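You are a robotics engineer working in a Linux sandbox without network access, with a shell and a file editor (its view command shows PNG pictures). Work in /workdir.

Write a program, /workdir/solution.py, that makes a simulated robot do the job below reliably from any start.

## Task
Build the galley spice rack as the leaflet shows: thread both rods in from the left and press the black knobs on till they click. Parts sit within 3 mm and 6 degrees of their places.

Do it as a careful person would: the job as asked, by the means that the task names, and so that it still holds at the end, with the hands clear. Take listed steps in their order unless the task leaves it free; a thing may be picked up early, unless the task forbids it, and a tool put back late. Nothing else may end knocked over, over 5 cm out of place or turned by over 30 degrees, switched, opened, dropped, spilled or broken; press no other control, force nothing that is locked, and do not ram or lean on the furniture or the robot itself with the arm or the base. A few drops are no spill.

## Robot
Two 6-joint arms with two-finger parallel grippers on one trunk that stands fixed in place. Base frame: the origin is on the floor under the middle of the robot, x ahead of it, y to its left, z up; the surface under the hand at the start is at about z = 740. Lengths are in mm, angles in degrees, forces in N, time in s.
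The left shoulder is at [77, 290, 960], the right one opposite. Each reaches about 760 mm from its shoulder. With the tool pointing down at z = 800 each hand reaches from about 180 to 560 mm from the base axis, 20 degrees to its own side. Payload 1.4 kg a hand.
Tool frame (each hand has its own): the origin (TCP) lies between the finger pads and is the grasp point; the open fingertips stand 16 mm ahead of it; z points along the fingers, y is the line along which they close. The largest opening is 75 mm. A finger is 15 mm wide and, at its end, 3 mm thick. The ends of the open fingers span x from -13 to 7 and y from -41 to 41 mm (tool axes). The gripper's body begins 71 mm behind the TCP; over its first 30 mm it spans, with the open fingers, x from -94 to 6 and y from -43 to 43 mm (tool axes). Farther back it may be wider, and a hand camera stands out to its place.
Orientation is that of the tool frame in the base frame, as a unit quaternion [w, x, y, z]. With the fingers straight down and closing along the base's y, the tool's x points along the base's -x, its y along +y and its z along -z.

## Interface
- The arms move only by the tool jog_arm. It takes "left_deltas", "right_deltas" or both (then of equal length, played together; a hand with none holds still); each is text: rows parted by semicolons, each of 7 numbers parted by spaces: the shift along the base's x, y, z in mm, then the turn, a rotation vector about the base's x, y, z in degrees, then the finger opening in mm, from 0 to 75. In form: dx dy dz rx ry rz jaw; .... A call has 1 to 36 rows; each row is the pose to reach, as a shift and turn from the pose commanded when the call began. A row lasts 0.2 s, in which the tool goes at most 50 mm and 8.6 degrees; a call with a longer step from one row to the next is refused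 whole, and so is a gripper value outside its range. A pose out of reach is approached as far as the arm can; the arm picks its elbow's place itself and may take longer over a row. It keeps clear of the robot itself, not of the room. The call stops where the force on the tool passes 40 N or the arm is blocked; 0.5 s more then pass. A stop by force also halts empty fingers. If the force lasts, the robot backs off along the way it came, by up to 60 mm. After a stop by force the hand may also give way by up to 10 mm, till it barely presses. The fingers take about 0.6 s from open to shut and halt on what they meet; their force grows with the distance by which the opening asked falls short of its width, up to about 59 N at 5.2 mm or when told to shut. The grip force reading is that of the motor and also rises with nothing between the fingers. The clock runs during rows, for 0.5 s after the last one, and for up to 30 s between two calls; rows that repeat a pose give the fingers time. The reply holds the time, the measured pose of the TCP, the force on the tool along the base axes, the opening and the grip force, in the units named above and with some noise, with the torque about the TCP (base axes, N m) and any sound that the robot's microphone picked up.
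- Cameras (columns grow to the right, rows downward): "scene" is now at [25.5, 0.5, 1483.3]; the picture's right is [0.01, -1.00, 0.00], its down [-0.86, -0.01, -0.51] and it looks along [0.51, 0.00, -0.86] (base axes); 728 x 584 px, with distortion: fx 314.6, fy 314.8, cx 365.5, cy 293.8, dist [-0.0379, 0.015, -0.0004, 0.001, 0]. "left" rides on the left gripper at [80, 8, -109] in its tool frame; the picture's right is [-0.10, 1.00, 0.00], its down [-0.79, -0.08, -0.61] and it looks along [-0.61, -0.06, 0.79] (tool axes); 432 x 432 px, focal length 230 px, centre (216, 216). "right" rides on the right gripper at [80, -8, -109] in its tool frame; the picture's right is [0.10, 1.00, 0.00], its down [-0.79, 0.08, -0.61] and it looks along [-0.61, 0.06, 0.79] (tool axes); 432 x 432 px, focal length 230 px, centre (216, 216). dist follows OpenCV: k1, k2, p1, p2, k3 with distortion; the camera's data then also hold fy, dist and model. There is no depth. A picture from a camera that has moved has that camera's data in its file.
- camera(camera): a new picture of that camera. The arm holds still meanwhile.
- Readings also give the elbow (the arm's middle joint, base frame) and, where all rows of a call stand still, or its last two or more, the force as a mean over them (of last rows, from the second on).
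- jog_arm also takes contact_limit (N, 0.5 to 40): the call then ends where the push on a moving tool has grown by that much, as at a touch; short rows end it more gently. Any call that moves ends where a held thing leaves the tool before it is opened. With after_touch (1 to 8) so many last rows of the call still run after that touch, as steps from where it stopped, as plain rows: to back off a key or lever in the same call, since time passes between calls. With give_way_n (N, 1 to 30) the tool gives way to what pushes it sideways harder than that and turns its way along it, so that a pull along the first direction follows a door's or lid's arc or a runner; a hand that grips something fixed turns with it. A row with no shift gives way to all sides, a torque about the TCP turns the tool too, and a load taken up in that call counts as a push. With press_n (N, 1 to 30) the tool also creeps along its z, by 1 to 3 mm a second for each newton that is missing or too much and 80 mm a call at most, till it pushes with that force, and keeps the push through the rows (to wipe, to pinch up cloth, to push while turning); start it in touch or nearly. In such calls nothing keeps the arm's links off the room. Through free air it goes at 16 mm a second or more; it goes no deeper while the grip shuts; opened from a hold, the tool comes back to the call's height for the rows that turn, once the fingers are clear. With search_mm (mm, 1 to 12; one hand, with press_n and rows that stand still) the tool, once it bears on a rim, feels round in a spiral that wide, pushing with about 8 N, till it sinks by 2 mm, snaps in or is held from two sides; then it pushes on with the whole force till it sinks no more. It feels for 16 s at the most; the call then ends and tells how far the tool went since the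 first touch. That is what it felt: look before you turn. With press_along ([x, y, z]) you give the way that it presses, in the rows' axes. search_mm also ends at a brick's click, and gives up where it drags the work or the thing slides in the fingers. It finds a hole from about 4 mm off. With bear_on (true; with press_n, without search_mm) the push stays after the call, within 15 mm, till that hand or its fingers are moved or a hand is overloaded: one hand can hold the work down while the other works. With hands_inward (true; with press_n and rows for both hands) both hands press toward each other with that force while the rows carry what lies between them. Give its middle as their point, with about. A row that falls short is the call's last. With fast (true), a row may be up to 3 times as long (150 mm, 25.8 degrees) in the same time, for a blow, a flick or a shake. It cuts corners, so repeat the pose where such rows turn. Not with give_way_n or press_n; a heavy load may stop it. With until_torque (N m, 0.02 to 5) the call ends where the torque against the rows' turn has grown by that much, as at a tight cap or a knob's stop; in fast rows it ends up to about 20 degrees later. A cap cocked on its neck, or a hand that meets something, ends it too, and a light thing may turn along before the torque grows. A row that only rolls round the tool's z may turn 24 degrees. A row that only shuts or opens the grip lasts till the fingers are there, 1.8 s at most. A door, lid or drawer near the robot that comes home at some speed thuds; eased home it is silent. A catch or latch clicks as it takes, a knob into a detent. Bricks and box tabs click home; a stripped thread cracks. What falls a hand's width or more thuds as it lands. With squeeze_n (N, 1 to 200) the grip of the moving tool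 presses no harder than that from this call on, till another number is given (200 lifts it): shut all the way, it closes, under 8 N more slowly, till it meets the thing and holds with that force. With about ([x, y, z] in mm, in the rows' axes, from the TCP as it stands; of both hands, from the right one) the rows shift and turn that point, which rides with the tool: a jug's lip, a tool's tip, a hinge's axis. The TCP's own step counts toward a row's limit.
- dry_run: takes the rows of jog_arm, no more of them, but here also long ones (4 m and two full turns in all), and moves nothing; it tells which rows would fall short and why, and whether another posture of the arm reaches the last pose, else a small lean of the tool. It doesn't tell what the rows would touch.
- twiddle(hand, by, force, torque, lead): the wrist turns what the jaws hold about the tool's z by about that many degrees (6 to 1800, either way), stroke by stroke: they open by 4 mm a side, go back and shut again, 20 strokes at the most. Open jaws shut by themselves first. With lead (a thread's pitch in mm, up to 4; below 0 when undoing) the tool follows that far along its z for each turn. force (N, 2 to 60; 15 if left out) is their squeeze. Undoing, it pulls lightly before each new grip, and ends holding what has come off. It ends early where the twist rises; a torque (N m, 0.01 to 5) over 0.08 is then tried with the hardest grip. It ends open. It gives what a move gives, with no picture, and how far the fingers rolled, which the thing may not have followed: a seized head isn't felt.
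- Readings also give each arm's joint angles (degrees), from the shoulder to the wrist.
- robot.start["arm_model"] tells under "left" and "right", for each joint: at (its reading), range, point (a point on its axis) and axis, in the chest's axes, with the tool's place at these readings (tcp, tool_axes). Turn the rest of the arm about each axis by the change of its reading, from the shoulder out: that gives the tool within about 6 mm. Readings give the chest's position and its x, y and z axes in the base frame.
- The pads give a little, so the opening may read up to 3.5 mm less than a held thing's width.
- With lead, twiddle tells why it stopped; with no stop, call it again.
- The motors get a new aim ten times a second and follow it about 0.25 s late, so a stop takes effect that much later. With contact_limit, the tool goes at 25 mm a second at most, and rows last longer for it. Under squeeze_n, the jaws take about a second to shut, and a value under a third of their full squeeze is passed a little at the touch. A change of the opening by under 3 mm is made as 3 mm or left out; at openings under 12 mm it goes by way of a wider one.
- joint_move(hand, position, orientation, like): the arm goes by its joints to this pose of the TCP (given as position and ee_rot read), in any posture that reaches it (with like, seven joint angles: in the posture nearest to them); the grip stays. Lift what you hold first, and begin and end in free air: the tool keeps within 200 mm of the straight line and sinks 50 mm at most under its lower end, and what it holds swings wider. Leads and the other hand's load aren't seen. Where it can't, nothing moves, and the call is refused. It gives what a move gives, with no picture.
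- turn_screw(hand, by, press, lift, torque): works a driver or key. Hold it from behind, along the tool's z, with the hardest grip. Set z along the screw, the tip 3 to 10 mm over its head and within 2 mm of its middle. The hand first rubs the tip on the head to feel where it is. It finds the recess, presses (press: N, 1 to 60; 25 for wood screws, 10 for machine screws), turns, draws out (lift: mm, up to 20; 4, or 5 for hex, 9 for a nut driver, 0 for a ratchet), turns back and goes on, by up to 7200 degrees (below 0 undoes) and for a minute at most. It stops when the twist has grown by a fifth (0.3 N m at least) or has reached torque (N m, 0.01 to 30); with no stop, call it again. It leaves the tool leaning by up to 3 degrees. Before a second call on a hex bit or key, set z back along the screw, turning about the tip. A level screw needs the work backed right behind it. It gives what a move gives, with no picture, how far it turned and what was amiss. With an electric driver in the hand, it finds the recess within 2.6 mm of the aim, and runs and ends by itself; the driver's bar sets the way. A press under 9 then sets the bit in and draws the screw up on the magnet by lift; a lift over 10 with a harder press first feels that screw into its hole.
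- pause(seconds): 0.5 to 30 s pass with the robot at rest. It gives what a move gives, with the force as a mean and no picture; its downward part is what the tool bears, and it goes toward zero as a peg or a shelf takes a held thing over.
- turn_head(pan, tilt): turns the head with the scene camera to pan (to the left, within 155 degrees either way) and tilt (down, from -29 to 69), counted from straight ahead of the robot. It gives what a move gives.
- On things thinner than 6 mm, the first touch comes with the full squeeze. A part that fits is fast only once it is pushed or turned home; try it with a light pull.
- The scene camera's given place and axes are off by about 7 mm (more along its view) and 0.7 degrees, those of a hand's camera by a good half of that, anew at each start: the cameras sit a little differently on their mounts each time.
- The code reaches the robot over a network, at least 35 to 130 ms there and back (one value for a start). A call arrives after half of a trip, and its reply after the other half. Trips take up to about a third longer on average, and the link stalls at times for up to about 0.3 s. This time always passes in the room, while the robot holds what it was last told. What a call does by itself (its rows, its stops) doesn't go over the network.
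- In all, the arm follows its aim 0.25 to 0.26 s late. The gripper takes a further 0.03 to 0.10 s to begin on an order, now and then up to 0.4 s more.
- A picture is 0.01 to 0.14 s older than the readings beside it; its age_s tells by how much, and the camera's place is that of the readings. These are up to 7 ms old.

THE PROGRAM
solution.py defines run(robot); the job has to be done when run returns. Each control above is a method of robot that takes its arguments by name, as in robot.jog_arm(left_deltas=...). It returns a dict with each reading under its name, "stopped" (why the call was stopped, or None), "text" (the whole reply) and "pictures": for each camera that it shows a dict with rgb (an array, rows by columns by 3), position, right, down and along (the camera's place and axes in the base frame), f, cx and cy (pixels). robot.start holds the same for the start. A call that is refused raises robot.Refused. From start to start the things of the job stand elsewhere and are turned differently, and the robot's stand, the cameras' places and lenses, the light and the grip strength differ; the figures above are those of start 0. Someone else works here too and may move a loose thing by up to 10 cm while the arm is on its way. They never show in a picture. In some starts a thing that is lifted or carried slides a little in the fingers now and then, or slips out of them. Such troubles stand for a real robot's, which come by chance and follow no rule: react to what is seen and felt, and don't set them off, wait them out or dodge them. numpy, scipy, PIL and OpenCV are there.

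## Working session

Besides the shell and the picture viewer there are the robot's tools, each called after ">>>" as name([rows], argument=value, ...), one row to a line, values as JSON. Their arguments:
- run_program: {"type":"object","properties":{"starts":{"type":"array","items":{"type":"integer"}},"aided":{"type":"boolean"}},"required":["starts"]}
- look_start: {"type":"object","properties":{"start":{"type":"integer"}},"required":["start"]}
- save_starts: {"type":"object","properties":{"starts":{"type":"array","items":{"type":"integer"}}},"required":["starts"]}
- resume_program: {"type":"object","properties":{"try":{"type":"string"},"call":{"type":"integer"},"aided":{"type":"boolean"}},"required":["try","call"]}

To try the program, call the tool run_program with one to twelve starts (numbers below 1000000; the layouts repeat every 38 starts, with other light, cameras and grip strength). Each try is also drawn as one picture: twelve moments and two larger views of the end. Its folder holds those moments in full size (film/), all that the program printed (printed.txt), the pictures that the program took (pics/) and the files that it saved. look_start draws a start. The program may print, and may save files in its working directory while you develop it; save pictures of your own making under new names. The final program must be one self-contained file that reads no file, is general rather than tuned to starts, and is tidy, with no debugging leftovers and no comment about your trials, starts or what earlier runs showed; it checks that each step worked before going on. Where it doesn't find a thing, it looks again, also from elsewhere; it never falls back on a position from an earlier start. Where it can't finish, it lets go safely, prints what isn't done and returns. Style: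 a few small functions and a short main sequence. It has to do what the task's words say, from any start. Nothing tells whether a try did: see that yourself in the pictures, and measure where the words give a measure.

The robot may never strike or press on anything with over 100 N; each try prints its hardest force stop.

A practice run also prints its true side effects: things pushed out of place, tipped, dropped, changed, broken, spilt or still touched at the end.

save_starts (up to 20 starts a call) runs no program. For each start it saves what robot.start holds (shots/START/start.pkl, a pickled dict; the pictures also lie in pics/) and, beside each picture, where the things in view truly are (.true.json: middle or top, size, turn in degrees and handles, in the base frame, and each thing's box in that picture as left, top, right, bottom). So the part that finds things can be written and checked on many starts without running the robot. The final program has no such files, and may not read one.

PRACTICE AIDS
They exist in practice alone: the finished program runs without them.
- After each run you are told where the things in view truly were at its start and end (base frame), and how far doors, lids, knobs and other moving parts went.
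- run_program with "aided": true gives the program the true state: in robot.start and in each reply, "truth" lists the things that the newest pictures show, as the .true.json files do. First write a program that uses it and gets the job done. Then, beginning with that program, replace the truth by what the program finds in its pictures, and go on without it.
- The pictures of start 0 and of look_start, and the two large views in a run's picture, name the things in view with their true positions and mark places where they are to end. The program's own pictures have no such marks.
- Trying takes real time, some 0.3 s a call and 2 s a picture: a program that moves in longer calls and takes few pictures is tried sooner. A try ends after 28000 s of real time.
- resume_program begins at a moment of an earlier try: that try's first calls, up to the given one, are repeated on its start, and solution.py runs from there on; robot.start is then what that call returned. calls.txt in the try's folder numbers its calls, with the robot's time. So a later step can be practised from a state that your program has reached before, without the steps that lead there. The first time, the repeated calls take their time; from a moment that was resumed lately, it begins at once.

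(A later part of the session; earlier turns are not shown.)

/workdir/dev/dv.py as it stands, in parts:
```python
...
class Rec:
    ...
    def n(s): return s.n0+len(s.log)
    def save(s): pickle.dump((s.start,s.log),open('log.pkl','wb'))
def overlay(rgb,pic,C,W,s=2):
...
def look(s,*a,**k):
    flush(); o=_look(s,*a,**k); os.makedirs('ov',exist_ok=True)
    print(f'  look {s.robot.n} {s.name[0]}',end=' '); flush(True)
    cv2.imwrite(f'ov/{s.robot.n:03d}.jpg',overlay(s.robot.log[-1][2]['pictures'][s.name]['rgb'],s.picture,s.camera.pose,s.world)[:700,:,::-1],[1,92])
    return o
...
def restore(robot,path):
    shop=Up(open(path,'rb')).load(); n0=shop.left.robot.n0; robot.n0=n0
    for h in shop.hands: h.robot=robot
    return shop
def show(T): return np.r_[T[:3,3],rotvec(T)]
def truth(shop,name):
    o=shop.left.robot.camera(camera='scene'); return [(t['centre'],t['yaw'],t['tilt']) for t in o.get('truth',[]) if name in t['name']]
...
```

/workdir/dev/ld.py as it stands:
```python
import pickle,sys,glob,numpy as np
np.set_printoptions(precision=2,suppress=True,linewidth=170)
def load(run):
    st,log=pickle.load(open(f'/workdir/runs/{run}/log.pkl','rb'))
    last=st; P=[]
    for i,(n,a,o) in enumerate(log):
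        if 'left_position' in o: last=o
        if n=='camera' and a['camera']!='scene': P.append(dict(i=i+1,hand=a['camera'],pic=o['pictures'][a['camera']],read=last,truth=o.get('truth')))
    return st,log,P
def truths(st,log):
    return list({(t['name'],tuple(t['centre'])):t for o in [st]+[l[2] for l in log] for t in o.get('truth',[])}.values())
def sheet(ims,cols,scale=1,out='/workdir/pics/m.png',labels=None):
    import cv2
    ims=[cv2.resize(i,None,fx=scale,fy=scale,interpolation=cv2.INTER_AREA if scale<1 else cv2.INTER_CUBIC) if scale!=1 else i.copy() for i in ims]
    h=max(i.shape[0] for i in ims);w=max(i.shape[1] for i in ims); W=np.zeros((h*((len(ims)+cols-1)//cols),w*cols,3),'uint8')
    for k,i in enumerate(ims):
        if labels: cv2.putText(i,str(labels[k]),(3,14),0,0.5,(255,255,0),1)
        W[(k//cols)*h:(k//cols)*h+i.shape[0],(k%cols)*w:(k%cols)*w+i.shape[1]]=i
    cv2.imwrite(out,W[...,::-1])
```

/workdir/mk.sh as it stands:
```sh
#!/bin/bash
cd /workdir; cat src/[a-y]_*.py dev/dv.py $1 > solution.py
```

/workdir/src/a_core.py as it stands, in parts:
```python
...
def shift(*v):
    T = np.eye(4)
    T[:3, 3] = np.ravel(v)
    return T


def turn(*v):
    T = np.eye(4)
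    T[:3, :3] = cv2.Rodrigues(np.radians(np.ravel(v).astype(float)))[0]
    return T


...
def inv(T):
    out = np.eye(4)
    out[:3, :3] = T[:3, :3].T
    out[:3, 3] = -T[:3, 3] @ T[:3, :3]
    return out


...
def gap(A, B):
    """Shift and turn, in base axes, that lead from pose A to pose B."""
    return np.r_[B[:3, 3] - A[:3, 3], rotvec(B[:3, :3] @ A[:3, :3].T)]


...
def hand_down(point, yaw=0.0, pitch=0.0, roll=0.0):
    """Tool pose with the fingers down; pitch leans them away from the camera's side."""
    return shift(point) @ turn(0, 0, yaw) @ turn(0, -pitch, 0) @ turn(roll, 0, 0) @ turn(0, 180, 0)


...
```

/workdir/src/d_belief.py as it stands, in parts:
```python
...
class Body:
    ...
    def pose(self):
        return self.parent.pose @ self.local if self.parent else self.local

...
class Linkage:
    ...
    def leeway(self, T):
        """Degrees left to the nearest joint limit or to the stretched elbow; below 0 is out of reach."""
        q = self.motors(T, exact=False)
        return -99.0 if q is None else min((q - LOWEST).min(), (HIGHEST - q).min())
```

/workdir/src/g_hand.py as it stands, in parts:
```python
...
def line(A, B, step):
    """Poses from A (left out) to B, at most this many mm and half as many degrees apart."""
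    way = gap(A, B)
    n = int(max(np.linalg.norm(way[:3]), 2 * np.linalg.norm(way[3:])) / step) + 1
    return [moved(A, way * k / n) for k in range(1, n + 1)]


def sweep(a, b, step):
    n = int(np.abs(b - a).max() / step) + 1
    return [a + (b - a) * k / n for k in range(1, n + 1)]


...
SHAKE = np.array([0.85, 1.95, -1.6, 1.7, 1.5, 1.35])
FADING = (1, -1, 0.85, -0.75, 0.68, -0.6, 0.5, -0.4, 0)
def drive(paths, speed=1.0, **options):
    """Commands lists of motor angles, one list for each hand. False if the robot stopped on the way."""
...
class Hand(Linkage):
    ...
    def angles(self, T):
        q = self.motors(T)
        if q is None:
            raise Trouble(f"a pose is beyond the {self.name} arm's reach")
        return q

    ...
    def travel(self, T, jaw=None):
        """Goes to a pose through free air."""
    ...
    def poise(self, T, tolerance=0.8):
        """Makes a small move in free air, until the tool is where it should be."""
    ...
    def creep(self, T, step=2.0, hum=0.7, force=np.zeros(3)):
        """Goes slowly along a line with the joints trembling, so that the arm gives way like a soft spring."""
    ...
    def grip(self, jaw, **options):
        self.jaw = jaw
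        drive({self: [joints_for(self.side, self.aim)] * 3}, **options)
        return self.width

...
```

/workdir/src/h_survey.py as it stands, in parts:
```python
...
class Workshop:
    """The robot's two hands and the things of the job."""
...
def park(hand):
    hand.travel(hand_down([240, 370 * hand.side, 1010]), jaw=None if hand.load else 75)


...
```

>>> run_program(starts=[0], aided=true)

```text
start 0: the program ran to its end; ended at 178 s after 55 calls; force stops 0; side effects: none; picture: runs/011_start0/film.png
truly, at the start (base frame, mm): spice rack base middle [385.0, 5.0, 749.0], turned 62.0 degrees; rack upright middle [469.0, 289.0, 797.0], turned -104.0 degrees; rack upright middle [457.0, 239.0, 797.0], turned -104.0 degrees; rack upright middle [444.0, 188.0, 797.0], turned -104.0 degrees; rack back board middle [598.0, 96.0, 788.0], turned -89.0 degrees; guard rail rod middle [559.0, -191.0, 761.0], turned -72.0 degrees; guard rail rod middle [605.0, -177.0, 761.0], turned -72.0 degrees; rail end knob middle [353.0, -186.0, 750.0], turned 58.0 degrees; rail end knob middle [393.0, -256.0, 750.0], turned 80.0 degrees; upright holder middle [450.0, 241.0, 751.0], turned -104.0 degrees; rail rest middle [581.0, -182.0, 751.0], turned -72.0 degrees; back board holder middle [598.0, 96.0, 752.0], turned -89.0 degrees; power outlet middle [515.0, 380.0, 760.0], turned -90.0 degrees; battery gauge middle [430.0, 440.0, 759.0], turned -90.0 degrees; charging outlet middle [515.0, 450.0, 760.0], turned -90.0 degrees; dimmer knob middle [590.0, 380.0, 750.0], turned -90.0 degrees
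truly, at the end (base frame, mm): spice rack base middle [385.0, 5.0, 749.0], turned 62.0 degrees; rack upright middle [469.0, 289.0, 797.0], turned -104.0 degrees; rack upright middle [457.0, 239.0, 797.0], turned -104.0 degrees; rack upright middle [444.0, 188.0, 797.0], turned -104.0 degrees; rack back board middle [598.0, 96.0, 788.0], turned -89.0 degrees; guard rail rod middle [559.0, -191.0, 761.0], turned -72.0 degrees; guard rail rod middle [605.0, -177.0, 761.0], turned -72.0 degrees; rail end knob middle [353.0, -186.0, 750.0], turned 58.0 degrees; rail end knob middle [393.0, -256.0, 750.0], turned 80.0 degrees; battery gauge middle [430.0, 440.0, 759.0], turned -90.0 degrees; upright holder middle [450.0, 241.0, 751.0], turned -104.0 degrees; power outlet middle [515.0, 380.0, 760.0], turned -90.0 degrees; charging outlet middle [515.0, 450.0, 760.0], turned -90.0 degrees; switch panel middle [470.0, 635.0, 765.0], turned -90.0 degrees; dimmer knob middle [590.0, 380.0, 750.0], turned -90.0 degrees; dimmer unit middle [590.0, 450.0, 762.0], turned -90.0 degrees
od rest*:0.49/85/47.1 base:0.89/198/4.0 rod rest:0.49/86/0.4 rod:0.46/49/0.5 rod:0.65/45/0.3
  look 39 l gripper:0.84/63/0.3 rod rest*:0.60/57/9.2 base:0.87/138/2.8 rod rest:0.59/57/0.8 rod:0.45/41/0.8 rod:0.26/22/0.2 knob:0.75/10/0.1 knob:0.71/10/0.1
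  look 41 l gripper:0.49/63/0.1 rod rest*:0.49/42/9.8 base:0.50/145/0.8 rod rest:0.48/43/0.7 rod:0.39/27/0.2 rod:0.44/25/0.1 knob:0.81/10/0.1
  look 43 l gripper:0.65/63/0.1 base:0.67/188/1.8 rod rest:0.57/85/1.0 rod:0.54/42/0.2 rod:0.48/26/0.1 knob:0.83/14/0.1 knob:0.87/14/0.1
  look 45 l gripper:0.90/63/0.1 base:0.88/209/1.5 rod rest:0.49/82/0.9 rod:0.61/52/0.5 rod:0.45/45/0.2 knob:0.68/11/0.1 knob:0.67/10/0.1
  look 47 l gripper:0.81/63/0.1 base:0.80/79/1.9 rod rest:0.51/53/0.7 rod:0.54/40/0.6 rod:0.37/19/0.2
    search upright holder[((0.68), (0.72), 178), ((0.49), (0.51), 177), ((0.68), (0.72), 178), ((0.49), (0.51), 177)]
  look 49 l gripper:0.90/63/0.0 upright h*:0.78/335/2.0 upright:0.85/111/0.7 upright:0.85/93/0.4 base:0.71/84/1.3 upright:0.76/81/0.2 upright h:0.55/49/0.2 rod:0.41/25/0.9 rod rest:0.52/16/0.2
  look 51 l gripper:0.54/63/0.0 upright:0.86/84/1.6 upright:0.80/80/0.2 base:0.90/65/0.5 upright:0.77/42/0.3 rod:0.32/29/0.7 upright h:0.79/28/0.1 rod rest:0.54/23/0.2
    search board holder[((0.8), (0.83), 257), ((0.8), (0.83), 259), ((0.79), (0.83), 257), ((0.8), (0.83), 257)]
  look 53 l gripper:0.49/63/0.0 board hol:0.74/98/1.6 upright:0.81/97/0.8 base:0.80/88/0.9 back boar:0.76/81/0.5 upright h:0.83/75/0.3 rod rest:0.48/52/0.5 rod:0.40/40/0.3 upright:0.81/37/0.3 rod:0.62/21/0.1 knob:0.76/11/0.1 knob:0.80/9/0.1
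== survey at call 55 t=178.4 cpu=17
[ 0.43  0.56  0.09 -2.03 -3.48  4.45 -1.13 -0.24  0.83  0.34 -1.    0.    0.    0.02  0.01  0.24  0.48  0.08] [ 0.16  0.03  0.    0.07  0.18 -0.01]
[-0.33 -0.3   0.61 -0.55 -1.35  0.79 -0.58 -0.26  0.33 -0.06 -0.41  0.    0.    0.05 -0.06  0.48  0.44  0.09] [-0.33 -0.7   0.03 -0.07  0.03 -0.17]
base spice rack base [ 4.09 -4.93  0.  ] -0.8
upright holder upright holder [ 6.18 -5.67  0.49] -0.8
board holder back board holder [ 4.29 -7.08 -0.  ] -0.6
rod rest rail rest [ 1.75 -6.76  0.01] -1.0
upright rack upright [ 7.16 -5.24  0.47] -0.8
upright rack upright [ 5.88 -5.59  0.41] -0.8
upright rack upright [ 5.62 -4.93  0.49] -0.8
back board rack back board [ 4.03 -7.19  0.5 ] -0.6
rod guard rail rod [ 1.47 -6.52 -0.08] -1.0
rod guard rail rod [ 1.26 -7.12  0.03] -0.9
knob rail end knob [ 0.82 -5.07 -0.6 ] 1.0
knob rail end knob [ 1.61 -4.58 -0.6 ] 0.9
```

```bash
cd /workdir && head -30 runs/011_start0/printed.txt | cut -c1-220; ls runs/011_start0/ov; cat > dev/ov.py <<'EOF'
import sys,glob; sys.path.insert(0,'/workdir/dev')
from ld import *
import cv2
run=sorted(glob.glob(f'/workdir/runs/{sys.argv[1]}*'))[-1]; sc=float(sys.argv[2]); I=sys.argv[3:]
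ims=[]
for i in I:
    raw=i.endswith('r'); n=int(i.rstrip('r'))
    if raw:
        st,log=pickle.load(open(run+'/log.pkl','rb')); n0=int(open(run+'/n0').read()) if glob.glob(run+'/n0') else 0
        ims.append(cv2.resize(list(log[n-1-n0][2]['pictures'].values())[0]['rgb'],None,fx=2,fy=2,interpolation=cv2.INTER_CUBIC)[:620])
    else: ims.append(cv2.imread(f'{run}/ov/{n:03d}.jpg')[:620,:,::-1])
sheet(ims,2 if sc>.7 else 3,sc,labels=I)
EOF
sed -i "s#    def save(s): pickle#    def save(s): open('n0','w').write(str(s.n0)); pickle#" dev/dv.py; python3 dev/ov.py 011 1 20 22
```

```text
  look 5 r gripper:0.91/63/6.0
    search base[((0.87), (0.94), 136), ((0.81), (0.87), 135), ((0.88), (0.94), 136), ((0.81), (0.87), 135)]
  look 8 r gripper:0.92/62/0.1 base:0.86/257/3.6
  look 10 r gripper:0.68/62/0.1 base:0.74/152/2.0
  look 12 r gripper:0.88/62/0.1 base:0.79/160/3.0
  look 15 r gripper:0.89/62/0.0 base:0.85/159/3.7
  look 17 r gripper:0.69/62/0.0 base:0.83/214/2.1
  look 19 r gripper:0.81/62/0.0 base:0.94/177/0.5
  look 21 r gripper:0.89/62/0.0 base:0.91/59/2.9
    search rod rest[((0.65), (0.72), 94), ((0.65), (0.72), 94), ((0.25), (0.28), 88), ((0.04), (0.04), 138)]
  look 23 r gripper:0.84/62/0.0 rod rest:0.69/133/2.4 rod:0.62/92/1.6 rod:0.61/84/1.8 base:0.87/59/0.3
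  look 25 r gripper:0.92/62/0.0 base:0.88/113/0.3 rod rest:0.76/101/0.3 rod:0.65/92/0.5 rod:0.71/87/1.0
    search knob[((0.61), (0.88), 23), ((0.61), (0.86), 24), ((0.62), (0.87), 24), ((0.51), (0.89), 13)]
  look 28 r gripper:0.48/62/0.0 rod rest:0.68/132/0.7 rod:0.50/79/0.2 rod:0.80/78/0.1 knob:0.77/19/0.6
  look 30 r gripper:0.92/62/0.0 rod rest:0.74/84/2.2 rod:0.66/81/0.4 rod:0.67/75/0.3 knob:0.88/19/0.3
    search knob[((0.13), (0.29), 8), ((0.25), (0.52), 9), ((0.13), (0.27), 9)]
  look 32 r gripper:0.84/62/0.0 base:0.85/128/0.2 rod rest:0.73/100/0.3 rod:0.65/101/0.3 rod:0.65/90/0.1 knob:0.89/22/0.3
    search knob[((0.49), (0.89), 12), ((0.4), (0.78), 10), ((0.29), (0.49), 14), ((0.45), (0.8), 13)]
  look 34 r gripper:0.87/62/0.0 rod rest:0.71/133/0.5 base:0.80/101/0.3 rod:0.73/69/0.2 rod:0.82/59/0.1 knob:0.86/33/0.2 knob:0.81/22/0.8
  look 37 l gripper:0.63/64/8.5 rod rest*:0.49/85/47.1 base:0.89/198/4.0 rod rest:0.49/86/0.4 rod:0.46/49/0.5 rod:0.65/45/0.3
  look 39 l gripper:0.84/63/0.3 rod rest*:0.60/57/9.2 base:0.87/138/2.8 rod rest:0.59/57/0.8 rod:0.45/41/0.8 rod:0.26/22/0.2 knob:0.75/10/0.1 knob:0.71/10/0.1
  look 41 l gripper:0.49/63/0.1 rod rest*:0.49/42/9.8 base:0.50/145/0.8 rod rest:0.48/43/0.7 rod:0.39/27/0.2 rod:0.44/25/0.1 knob:0.81/10/0.1
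  look 43 l gripper:0.65/63/0.1 base:0.67/188/1.8 rod rest:0.57/85/1.0 rod:0.54/42/0.2 rod:0.48/26/0.1 knob:0.83/14/0.1 knob:0.87/14/0.1
  look 45 l gripper:0.90/63/0.1 base:0.88/209/1.5 rod rest:0.49/82/0.9 rod:0.61/52/0.5 rod:0.45/45/0.2 knob:0.68/11/0.1 knob:0.67/10/0.1
  look 47 l gripper:0.81/63/0.1 base:0.80/79/1.9 rod rest:0.51/53/0.7 rod:0.54/40/0.6 rod:0.37/19/0.2
    search upright holder[((0.68), (0.72), 178), ((0.49), (0.51), 177), ((0.68), (0.72), 178), ((0.49), (0.51), 177)]
  look 49 l gripper:0.90/63/0.0 upright h*:0.78/335/2.0 upright:0.85/111/0.7 upright:0.85/93/0.4 base:0.71/84/1.3 upright:0.76/81/0.2 upright h:0.55/49/0.2 rod:0.41/25/0.9 rod rest:0.52/16/0.2
  look 51 l gripper:0.54/63/0.0 upright:0.86/84/1.6 upright:0.80/80/0.2 base:0.90/65/0.5 upright:0.77/42/0.3 rod:0.32/29/0.7 upright h:0.79/28/0.1 rod rest:0.54/23/0.2
    search board holder[((0.8), (0.83), 257), ((0.8), (0.83), 259), ((0.79), (0.83), 257), ((0.8), (0.83), 257)]
  look 53 l gripper:0.49/63/0.0 board hol:0.74/98/1.6 upright:0.81/97/0.8 base:0.80/88/0.9 back boar:0.76/81/0.5 upright h:0.83/75/0.3 rod rest:0.48/52/0.5 rod:0.40/40/0.3 upright:0.81/37/0.3 rod:0.62/21/0.1 knob:0.76/11
005.jpg
008.jpg
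010.jpg
012.jpg
015.jpg
017.jpg
019.jpg
021.jpg
023.jpg
025.jpg
028.jpg
030.jpg
032.jpg
034.jpg
037.jpg
039.jpg
041.jpg
043.jpg
045.jpg
047.jpg
049.jpg
051.jpg
053.jpg[ WARN:0@0.010] global loadsave.cpp:275 findDecoder imread_('/workdir/runs/011_start0/ov/020.jpg'): can't open/read file: check file path/integrity
Traceback (most recent call last):
  File "/workdir/dev/ov.py", line 11, in <module>
    else: ims.append(cv2.imread(f'{run}/ov/{n:03d}.jpg')[:620,:,::-1])
                     ~~~~~~~~~~~~~~~~~~~~~~~~~~~~~~~~~~~^^^^^^^^^^^^^
TypeError: 'NoneType' object is not subscriptable
```

```bash
cd /workdir && python3 dev/ov.py 011 1 5 25 32 45
```

```text
(no output)
```

View /workdir/pics/m.png

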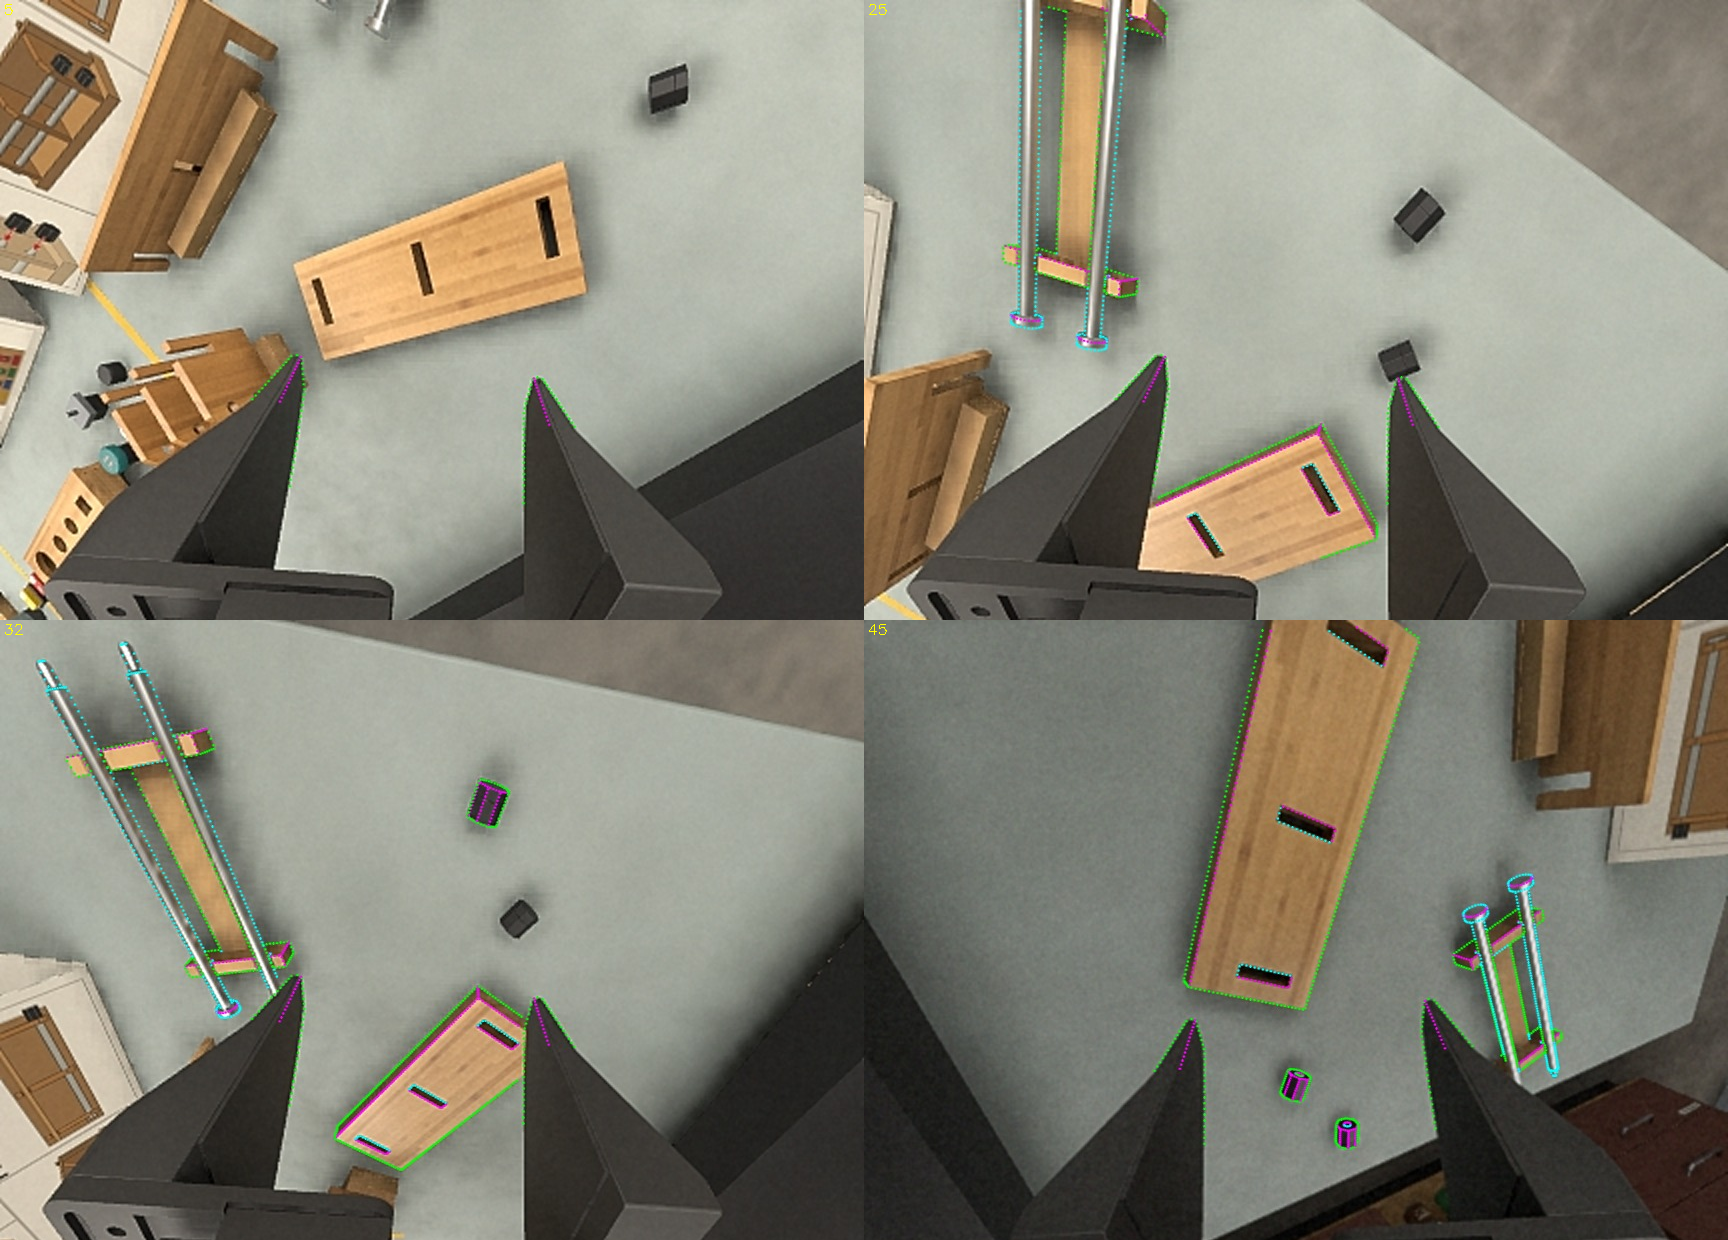

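```bash
cd /workdir && cat > dev/e2.py <<'EOF'
def main(robot):
    shop=restore(robot,'/workdir/runs/011_start0/ck_survey.pkl'); L,R=shop.hands; b=shop.base; h=R
    def st(tag): print(tag,robot.n,'tool in base',show(inv(b.pose)@h.pose@turn(0,180,0)),'w',h.width,h.reply[h.name+'_grip_force'],'dq',h.wish-h.q,'miss',gap(h.pose,h.goal))
    G=max((hand_down([0,0,25],y) for y in (90,-90)),key=lambda G:h.leeway(b.pose@G))
    h.travel(b.pose@shift(0,0,40)@G,0); h.look(); h.poise(b.pose@shift(0,0,14)@G); st('above'); h.look(); h.poise(b.pose@shift(0,0,14)@G); st('above')
    for z in (4,0,-4,-8):
        h.creep(b.pose@shift(0,0,z)@G); st(f'down{z}')
    h.look()
    h.grip(20); st('open'); h.look()
    h.creep(b.pose@shift(0,0,40)@G); st('up'); print(truth(shop,'base')); robot.camera(camera=h.name)
    robot.pause(seconds=10); print(truth(shop,'base'))
    h.run([h.angles(P) for P in line(h.goal,b.pose@shift(0,0,40)@turn(0,0,40)@G,10)],.5); st('turned');print(truth(shop,'base'))
    h.creep(b.pose@shift(0,0,-2)@turn(0,0,40)@G); st('down'); h.grip(0); st('shut'); h.creep(shift(0,0,30)@h.goal); print(truth(shop,'base'))
EOF
./mk.sh dev/e2.py
```

```text
(no output)
```

>>> resume_program(try="011_start0", call=55, aided=true)

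```text
start 0: the program ran to its end; ended at 260 s after 29 calls; force stops 0; side effects: none; picture: runs/012_start0/film.png
truly, at the start (base frame, mm): spice rack base middle [385.0, 5.0, 749.0], turned 62.0 degrees; rack upright middle [469.0, 289.0, 797.0], turned -104.0 degrees; rack upright middle [457.0, 239.0, 797.0], turned -104.0 degrees; rack upright middle [444.0, 188.0, 797.0], turned -104.0 degrees; rack back board middle [598.0, 96.0, 788.0], turned -89.0 degrees; guard rail rod middle [559.0, -191.0, 761.0], turned -72.0 degrees; guard rail rod middle [605.0, -177.0, 761.0], turned -72.0 degrees; rail end knob middle [353.0, -186.0, 750.0], turned 58.0 degrees; rail end knob middle [393.0, -256.0, 750.0], turned 80.0 degrees; upright holder middle [450.0, 241.0, 751.0], turned -104.0 degrees; rail rest middle [581.0, -182.0, 751.0], turned -72.0 degrees; back board holder middle [598.0, 96.0, 752.0], turned -89.0 degrees; power outlet middle [515.0, 380.0, 760.0], turned -90.0 degrees; battery gauge middle [430.0, 440.0, 759.0], turned -90.0 degrees; charging outlet middle [515.0, 450.0, 760.0], turned -90.0 degrees; dimmer knob middle [590.0, 380.0, 750.0], turned -90.0 degrees
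truly, at the end (base frame, mm): spice rack base middle [385.0, 5.0, 749.0], turned 62.0 degrees; rack upright middle [469.0, 289.0, 797.0], turned -104.0 degrees; rack upright middle [457.0, 239.0, 797.0], turned -104.0 degrees; rack upright middle [444.0, 188.0, 797.0], turned -104.0 degrees; rack back board middle [598.0, 96.0, 788.0], turned -89.0 degrees; guard rail rod middle [559.0, -191.0, 761.0], turned -72.0 degrees; guard rail rod middle [605.0, -177.0, 761.0], turned -72.0 degrees; rail end knob middle [353.0, -186.0, 750.0], turned 58.0 degrees; rail end knob middle [393.0, -256.0, 750.0], turned 80.0 degrees; back board holder middle [598.0, 96.0, 752.0], turned -89.0 degrees; upright holder middle [450.0, 241.0, 751.0], turned -104.0 degrees; rail rest middle [581.0, -182.0, 751.0], turned -72.0 degrees; battery gauge middle [430.0, 440.0, 759.0], turned -90.0 degrees; power outlet middle [515.0, 380.0, 760.0], turned -90.0 degrees; charging outlet middle [515.0, 450.0, 760.0], turned -90.0 degrees; leaflet middle [780.0, 134.0, 873.0], turned -87.0 degrees
  look 57 r base:0.55/345/1.1 board hol:0.90/94/0.8 back boar:0.67/42/0.3 knob:0.67/25/0.1 upright h:0.87/23/0.4 knob:0.73/7/0.1
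above 61 tool in base [ -1.5    1.25  36.98  -0.08   0.28 -89.97] w 0.0 42.6 dq [-0.06 -0.05 -0.44  0.22 -0.03 -0.02] miss [ 1.83  0.69  2.03  0.14 -0.23 -0.04]
  look 62 r base:0.55/345/1.6 board hol:0.88/70/0.7 back boar:0.73/16/0.6
above 66 tool in base [ -2.19   2.26  35.84  -0.15   0.35 -89.84] w 0.0 43.2 dq [-0.16 -0.01 -0.78  0.46  0.01 -0.  ] miss [ 3.02  0.84  3.17  0.22 -0.26 -0.16]
down4 67 tool in base [  3.81  -1.7   37.55   0.49  -1.04 -90.08] w 0.0 43.1 dq [ 0.04  0.95  0.36 -0.26 -0.07 -0.05] miss [-3.38 -2.55 -8.54 -0.69  0.79  0.08]
down0 68 tool in base [  3.5   -2.21  34.34   0.44  -0.87 -90.21] w 0.0 43.6 dq [ 0.12  0.93  0.58 -0.62 -0.09 -0.1 ] miss [-3.67 -2.03 -9.33 -0.61  0.65  0.22]
down-4 69 tool in base [  4.06  -1.57  33.92   0.51  -0.76 -90.08] w 0.0 43.0 dq [ 0.05  1.16  1.01 -1.36 -0.18 -0.03] miss [ -3.37  -2.83 -12.91  -0.64   0.54   0.08]
down-8 70 tool in base [  4.14  -1.29  33.7    0.68  -0.71 -89.96] w 0.0 43.5 dq [ 0.07  1.58  1.13 -1.88 -0.34  0.1 ] miss [ -3.16  -3.03 -16.69  -0.77   0.45  -0.03]
  look 71 r base:0.56/333/0.8 board hol:0.86/71/0.6 back boar:0.80/16/0.1
open 72 tool in base [  5.95  -1.29  35.33   1.16  -1.21 -90.  ] w 20.0 0.1 dq [ 0.06  1.86  0.84 -1.35 -0.61  0.08] miss [ -3.76  -4.53 -17.78  -1.3    0.7   -0.03]
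  look 73 r base:0.55/332/0.6 board hol:0.83/72/0.5 back boar:0.66/16/0.1
up 74 tool in base [ -5.26   2.82  51.88  -0.26   2.13 -90.21] w 20.0 0.1 dq [ 0.12 -1.65 -0.31  0.08 -0.47 -0.08] miss [ 4.94  3.31 13.01  0.77 -1.78  0.22]
[([385.0, 5.0, 749.0], 62.0, 0)]
[([385.0, 5.0, 749.0], 62.0, 0)]
turned 79 tool in base [ -0.38  -0.33  67.17   0.44  -0.14 -50.14] w 20.0 0.0 dq [ 0.22  0.38 -0.17 -0.02 -0.43  0.07] miss [-0.42  0.32 -2.43 -0.46 -0.13  0.16]
[([385.0, 5.0, 749.0], 62.0, 0)]
down 81 tool in base [  4.22  -2.24  34.18   0.47  -1.24 -50.15] w 20.0 0.1 dq [ 0.22  1.25  0.41 -0.42 -0.39  0.05] miss [ -4.07  -2.68 -11.18  -1.09   0.71   0.15]
shut 82 tool in base [  4.68  -3.11  34.     0.46  -1.5  -50.15] w 0.0 45.4 dq [ 0.28  1.32  0.26 -0.08 -0.36  0.12] miss [ -5.06  -2.67 -10.99  -1.23   0.93   0.15]
[([385.0, 5.0, 749.0], 62.0, 0)]
```

```bash
cd /workdir && cat $(ls -d runs/* | tail -1)/printed.txt | cut -c1-230
```

```text
  look 57 r base:0.55/345/1.1 board hol:0.90/94/0.8 back boar:0.67/42/0.3 knob:0.67/25/0.1 upright h:0.87/23/0.4 knob:0.73/7/0.1
above 61 tool in base [ -1.5    1.25  36.98  -0.08   0.28 -89.97] w 0.0 42.6 dq [-0.06 -0.05 -0.44  0.22 -0.03 -0.02] miss [ 1.83  0.69  2.03  0.14 -0.23 -0.04]
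  look 62 r base:0.55/345/1.6 board hol:0.88/70/0.7 back boar:0.73/16/0.6
above 66 tool in base [ -2.19   2.26  35.84  -0.15   0.35 -89.84] w 0.0 43.2 dq [-0.16 -0.01 -0.78  0.46  0.01 -0.  ] miss [ 3.02  0.84  3.17  0.22 -0.26 -0.16]
down4 67 tool in base [  3.81  -1.7   37.55   0.49  -1.04 -90.08] w 0.0 43.1 dq [ 0.04  0.95  0.36 -0.26 -0.07 -0.05] miss [-3.38 -2.55 -8.54 -0.69  0.79  0.08]
down0 68 tool in base [  3.5   -2.21  34.34   0.44  -0.87 -90.21] w 0.0 43.6 dq [ 0.12  0.93  0.58 -0.62 -0.09 -0.1 ] miss [-3.67 -2.03 -9.33 -0.61  0.65  0.22]
down-4 69 tool in base [  4.06  -1.57  33.92   0.51  -0.76 -90.08] w 0.0 43.0 dq [ 0.05  1.16  1.01 -1.36 -0.18 -0.03] miss [ -3.37  -2.83 -12.91  -0.64   0.54   0.08]
down-8 70 tool in base [  4.14  -1.29  33.7    0.68  -0.71 -89.96] w 0.0 43.5 dq [ 0.07  1.58  1.13 -1.88 -0.34  0.1 ] miss [ -3.16  -3.03 -16.69  -0.77   0.45  -0.03]
  look 71 r base:0.56/333/0.8 board hol:0.86/71/0.6 back boar:0.80/16/0.1
open 72 tool in base [  5.95  -1.29  35.33   1.16  -1.21 -90.  ] w 20.0 0.1 dq [ 0.06  1.86  0.84 -1.35 -0.61  0.08] miss [ -3.76  -4.53 -17.78  -1.3    0.7   -0.03]
  look 73 r base:0.55/332/0.6 board hol:0.83/72/0.5 back boar:0.66/16/0.1
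up 74 tool in base [ -5.26   2.82  51.88  -0.26   2.13 -90.21] w 20.0 0.1 dq [ 0.12 -1.65 -0.31  0.08 -0.47 -0.08] miss [ 4.94  3.31 13.01  0.77 -1.78  0.22]
[([385.0, 5.0, 749.0], 62.0, 0)]
[([385.0, 5.0, 749.0], 62.0, 0)]
turned 79 tool in base [ -0.38  -0.33  67.17   0.44  -0.14 -50.14] w 20.0 0.0 dq [ 0.22  0.38 -0.17 -0.02 -0.43  0.07] miss [-0.42  0.32 -2.43 -0.46 -0.13  0.16]
[([385.0, 5.0, 749.0], 62.0, 0)]
down 81 tool in base [  4.22  -2.24  34.18   0.47  -1.24 -50.15] w 20.0 0.1 dq [ 0.22  1.25  0.41 -0.42 -0.39  0.05] miss [ -4.07  -2.68 -11.18  -1.09   0.71   0.15]
shut 82 tool in base [  4.68  -3.11  34.     0.46  -1.5  -50.15] w 0.0 45.4 dq [ 0.28  1.32  0.26 -0.08 -0.36  0.12] miss [ -5.06  -2.67 -10.99  -1.23   0.93   0.15]
[([385.0, 5.0, 749.0], 62.0, 0)]
```

```bash
cd /workdir && python3 dev/ov.py 012 1 57 71; cat > dev/e3.py <<'EOF'
def main(robot):
    shop=Workshop(robot)
    for h in shop.hands: park(h)
    for r,z,p in ((230,950,10),(350,900,15),(470,900,20)):
        Q={h:h.angles(hand_down([60+r,(300+10)*h.side,z],0,p)) for h in shop.hands}
        def go(ds): drive({h:[Q[h]+d for d in ds] for h in shop.hands}); return [Q[h]+ds[-1]-h.q for h in shop.hands]
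        S=np.array([1,1,-1,1,1,1.])
        drive({h:sweep(h.q,Q[h],5) for h in shop.hands}); go([S*-4]*2)
        a=np.array([go([S*-2,S*0]),go([S*2,S*4])]).mean(0); b=np.array([go([S*2,S*0]),go([S*-2,S*-4])]).mean(0)
        print('r',r,'tau',shop.left.torques,'\n  F',*((a-b)/2*S),'\n  bias',*((a+b)/2))
        if r==350: continue
        for name,fade in (('std',FADING),('x1.4',[1.4*f for f in FADING]),('slow',np.repeat([1,-.9,.8,-.7,.6,-.5,.4,0],2)),('long',[1.5*.92**k*(-1)**k for k in range(18)]+[0])):
            o=[]
            for s in (1,-1): o.append(go([S*3*s]*2+[SHAKE*f for f in fade]))
            o=np.array(o); print('   ',name,'mean',*o.mean(0),'half',*((o[0]-o[1])/2*S))
EOF
./mk.sh dev/e3.py
```

```text
(no output)
```

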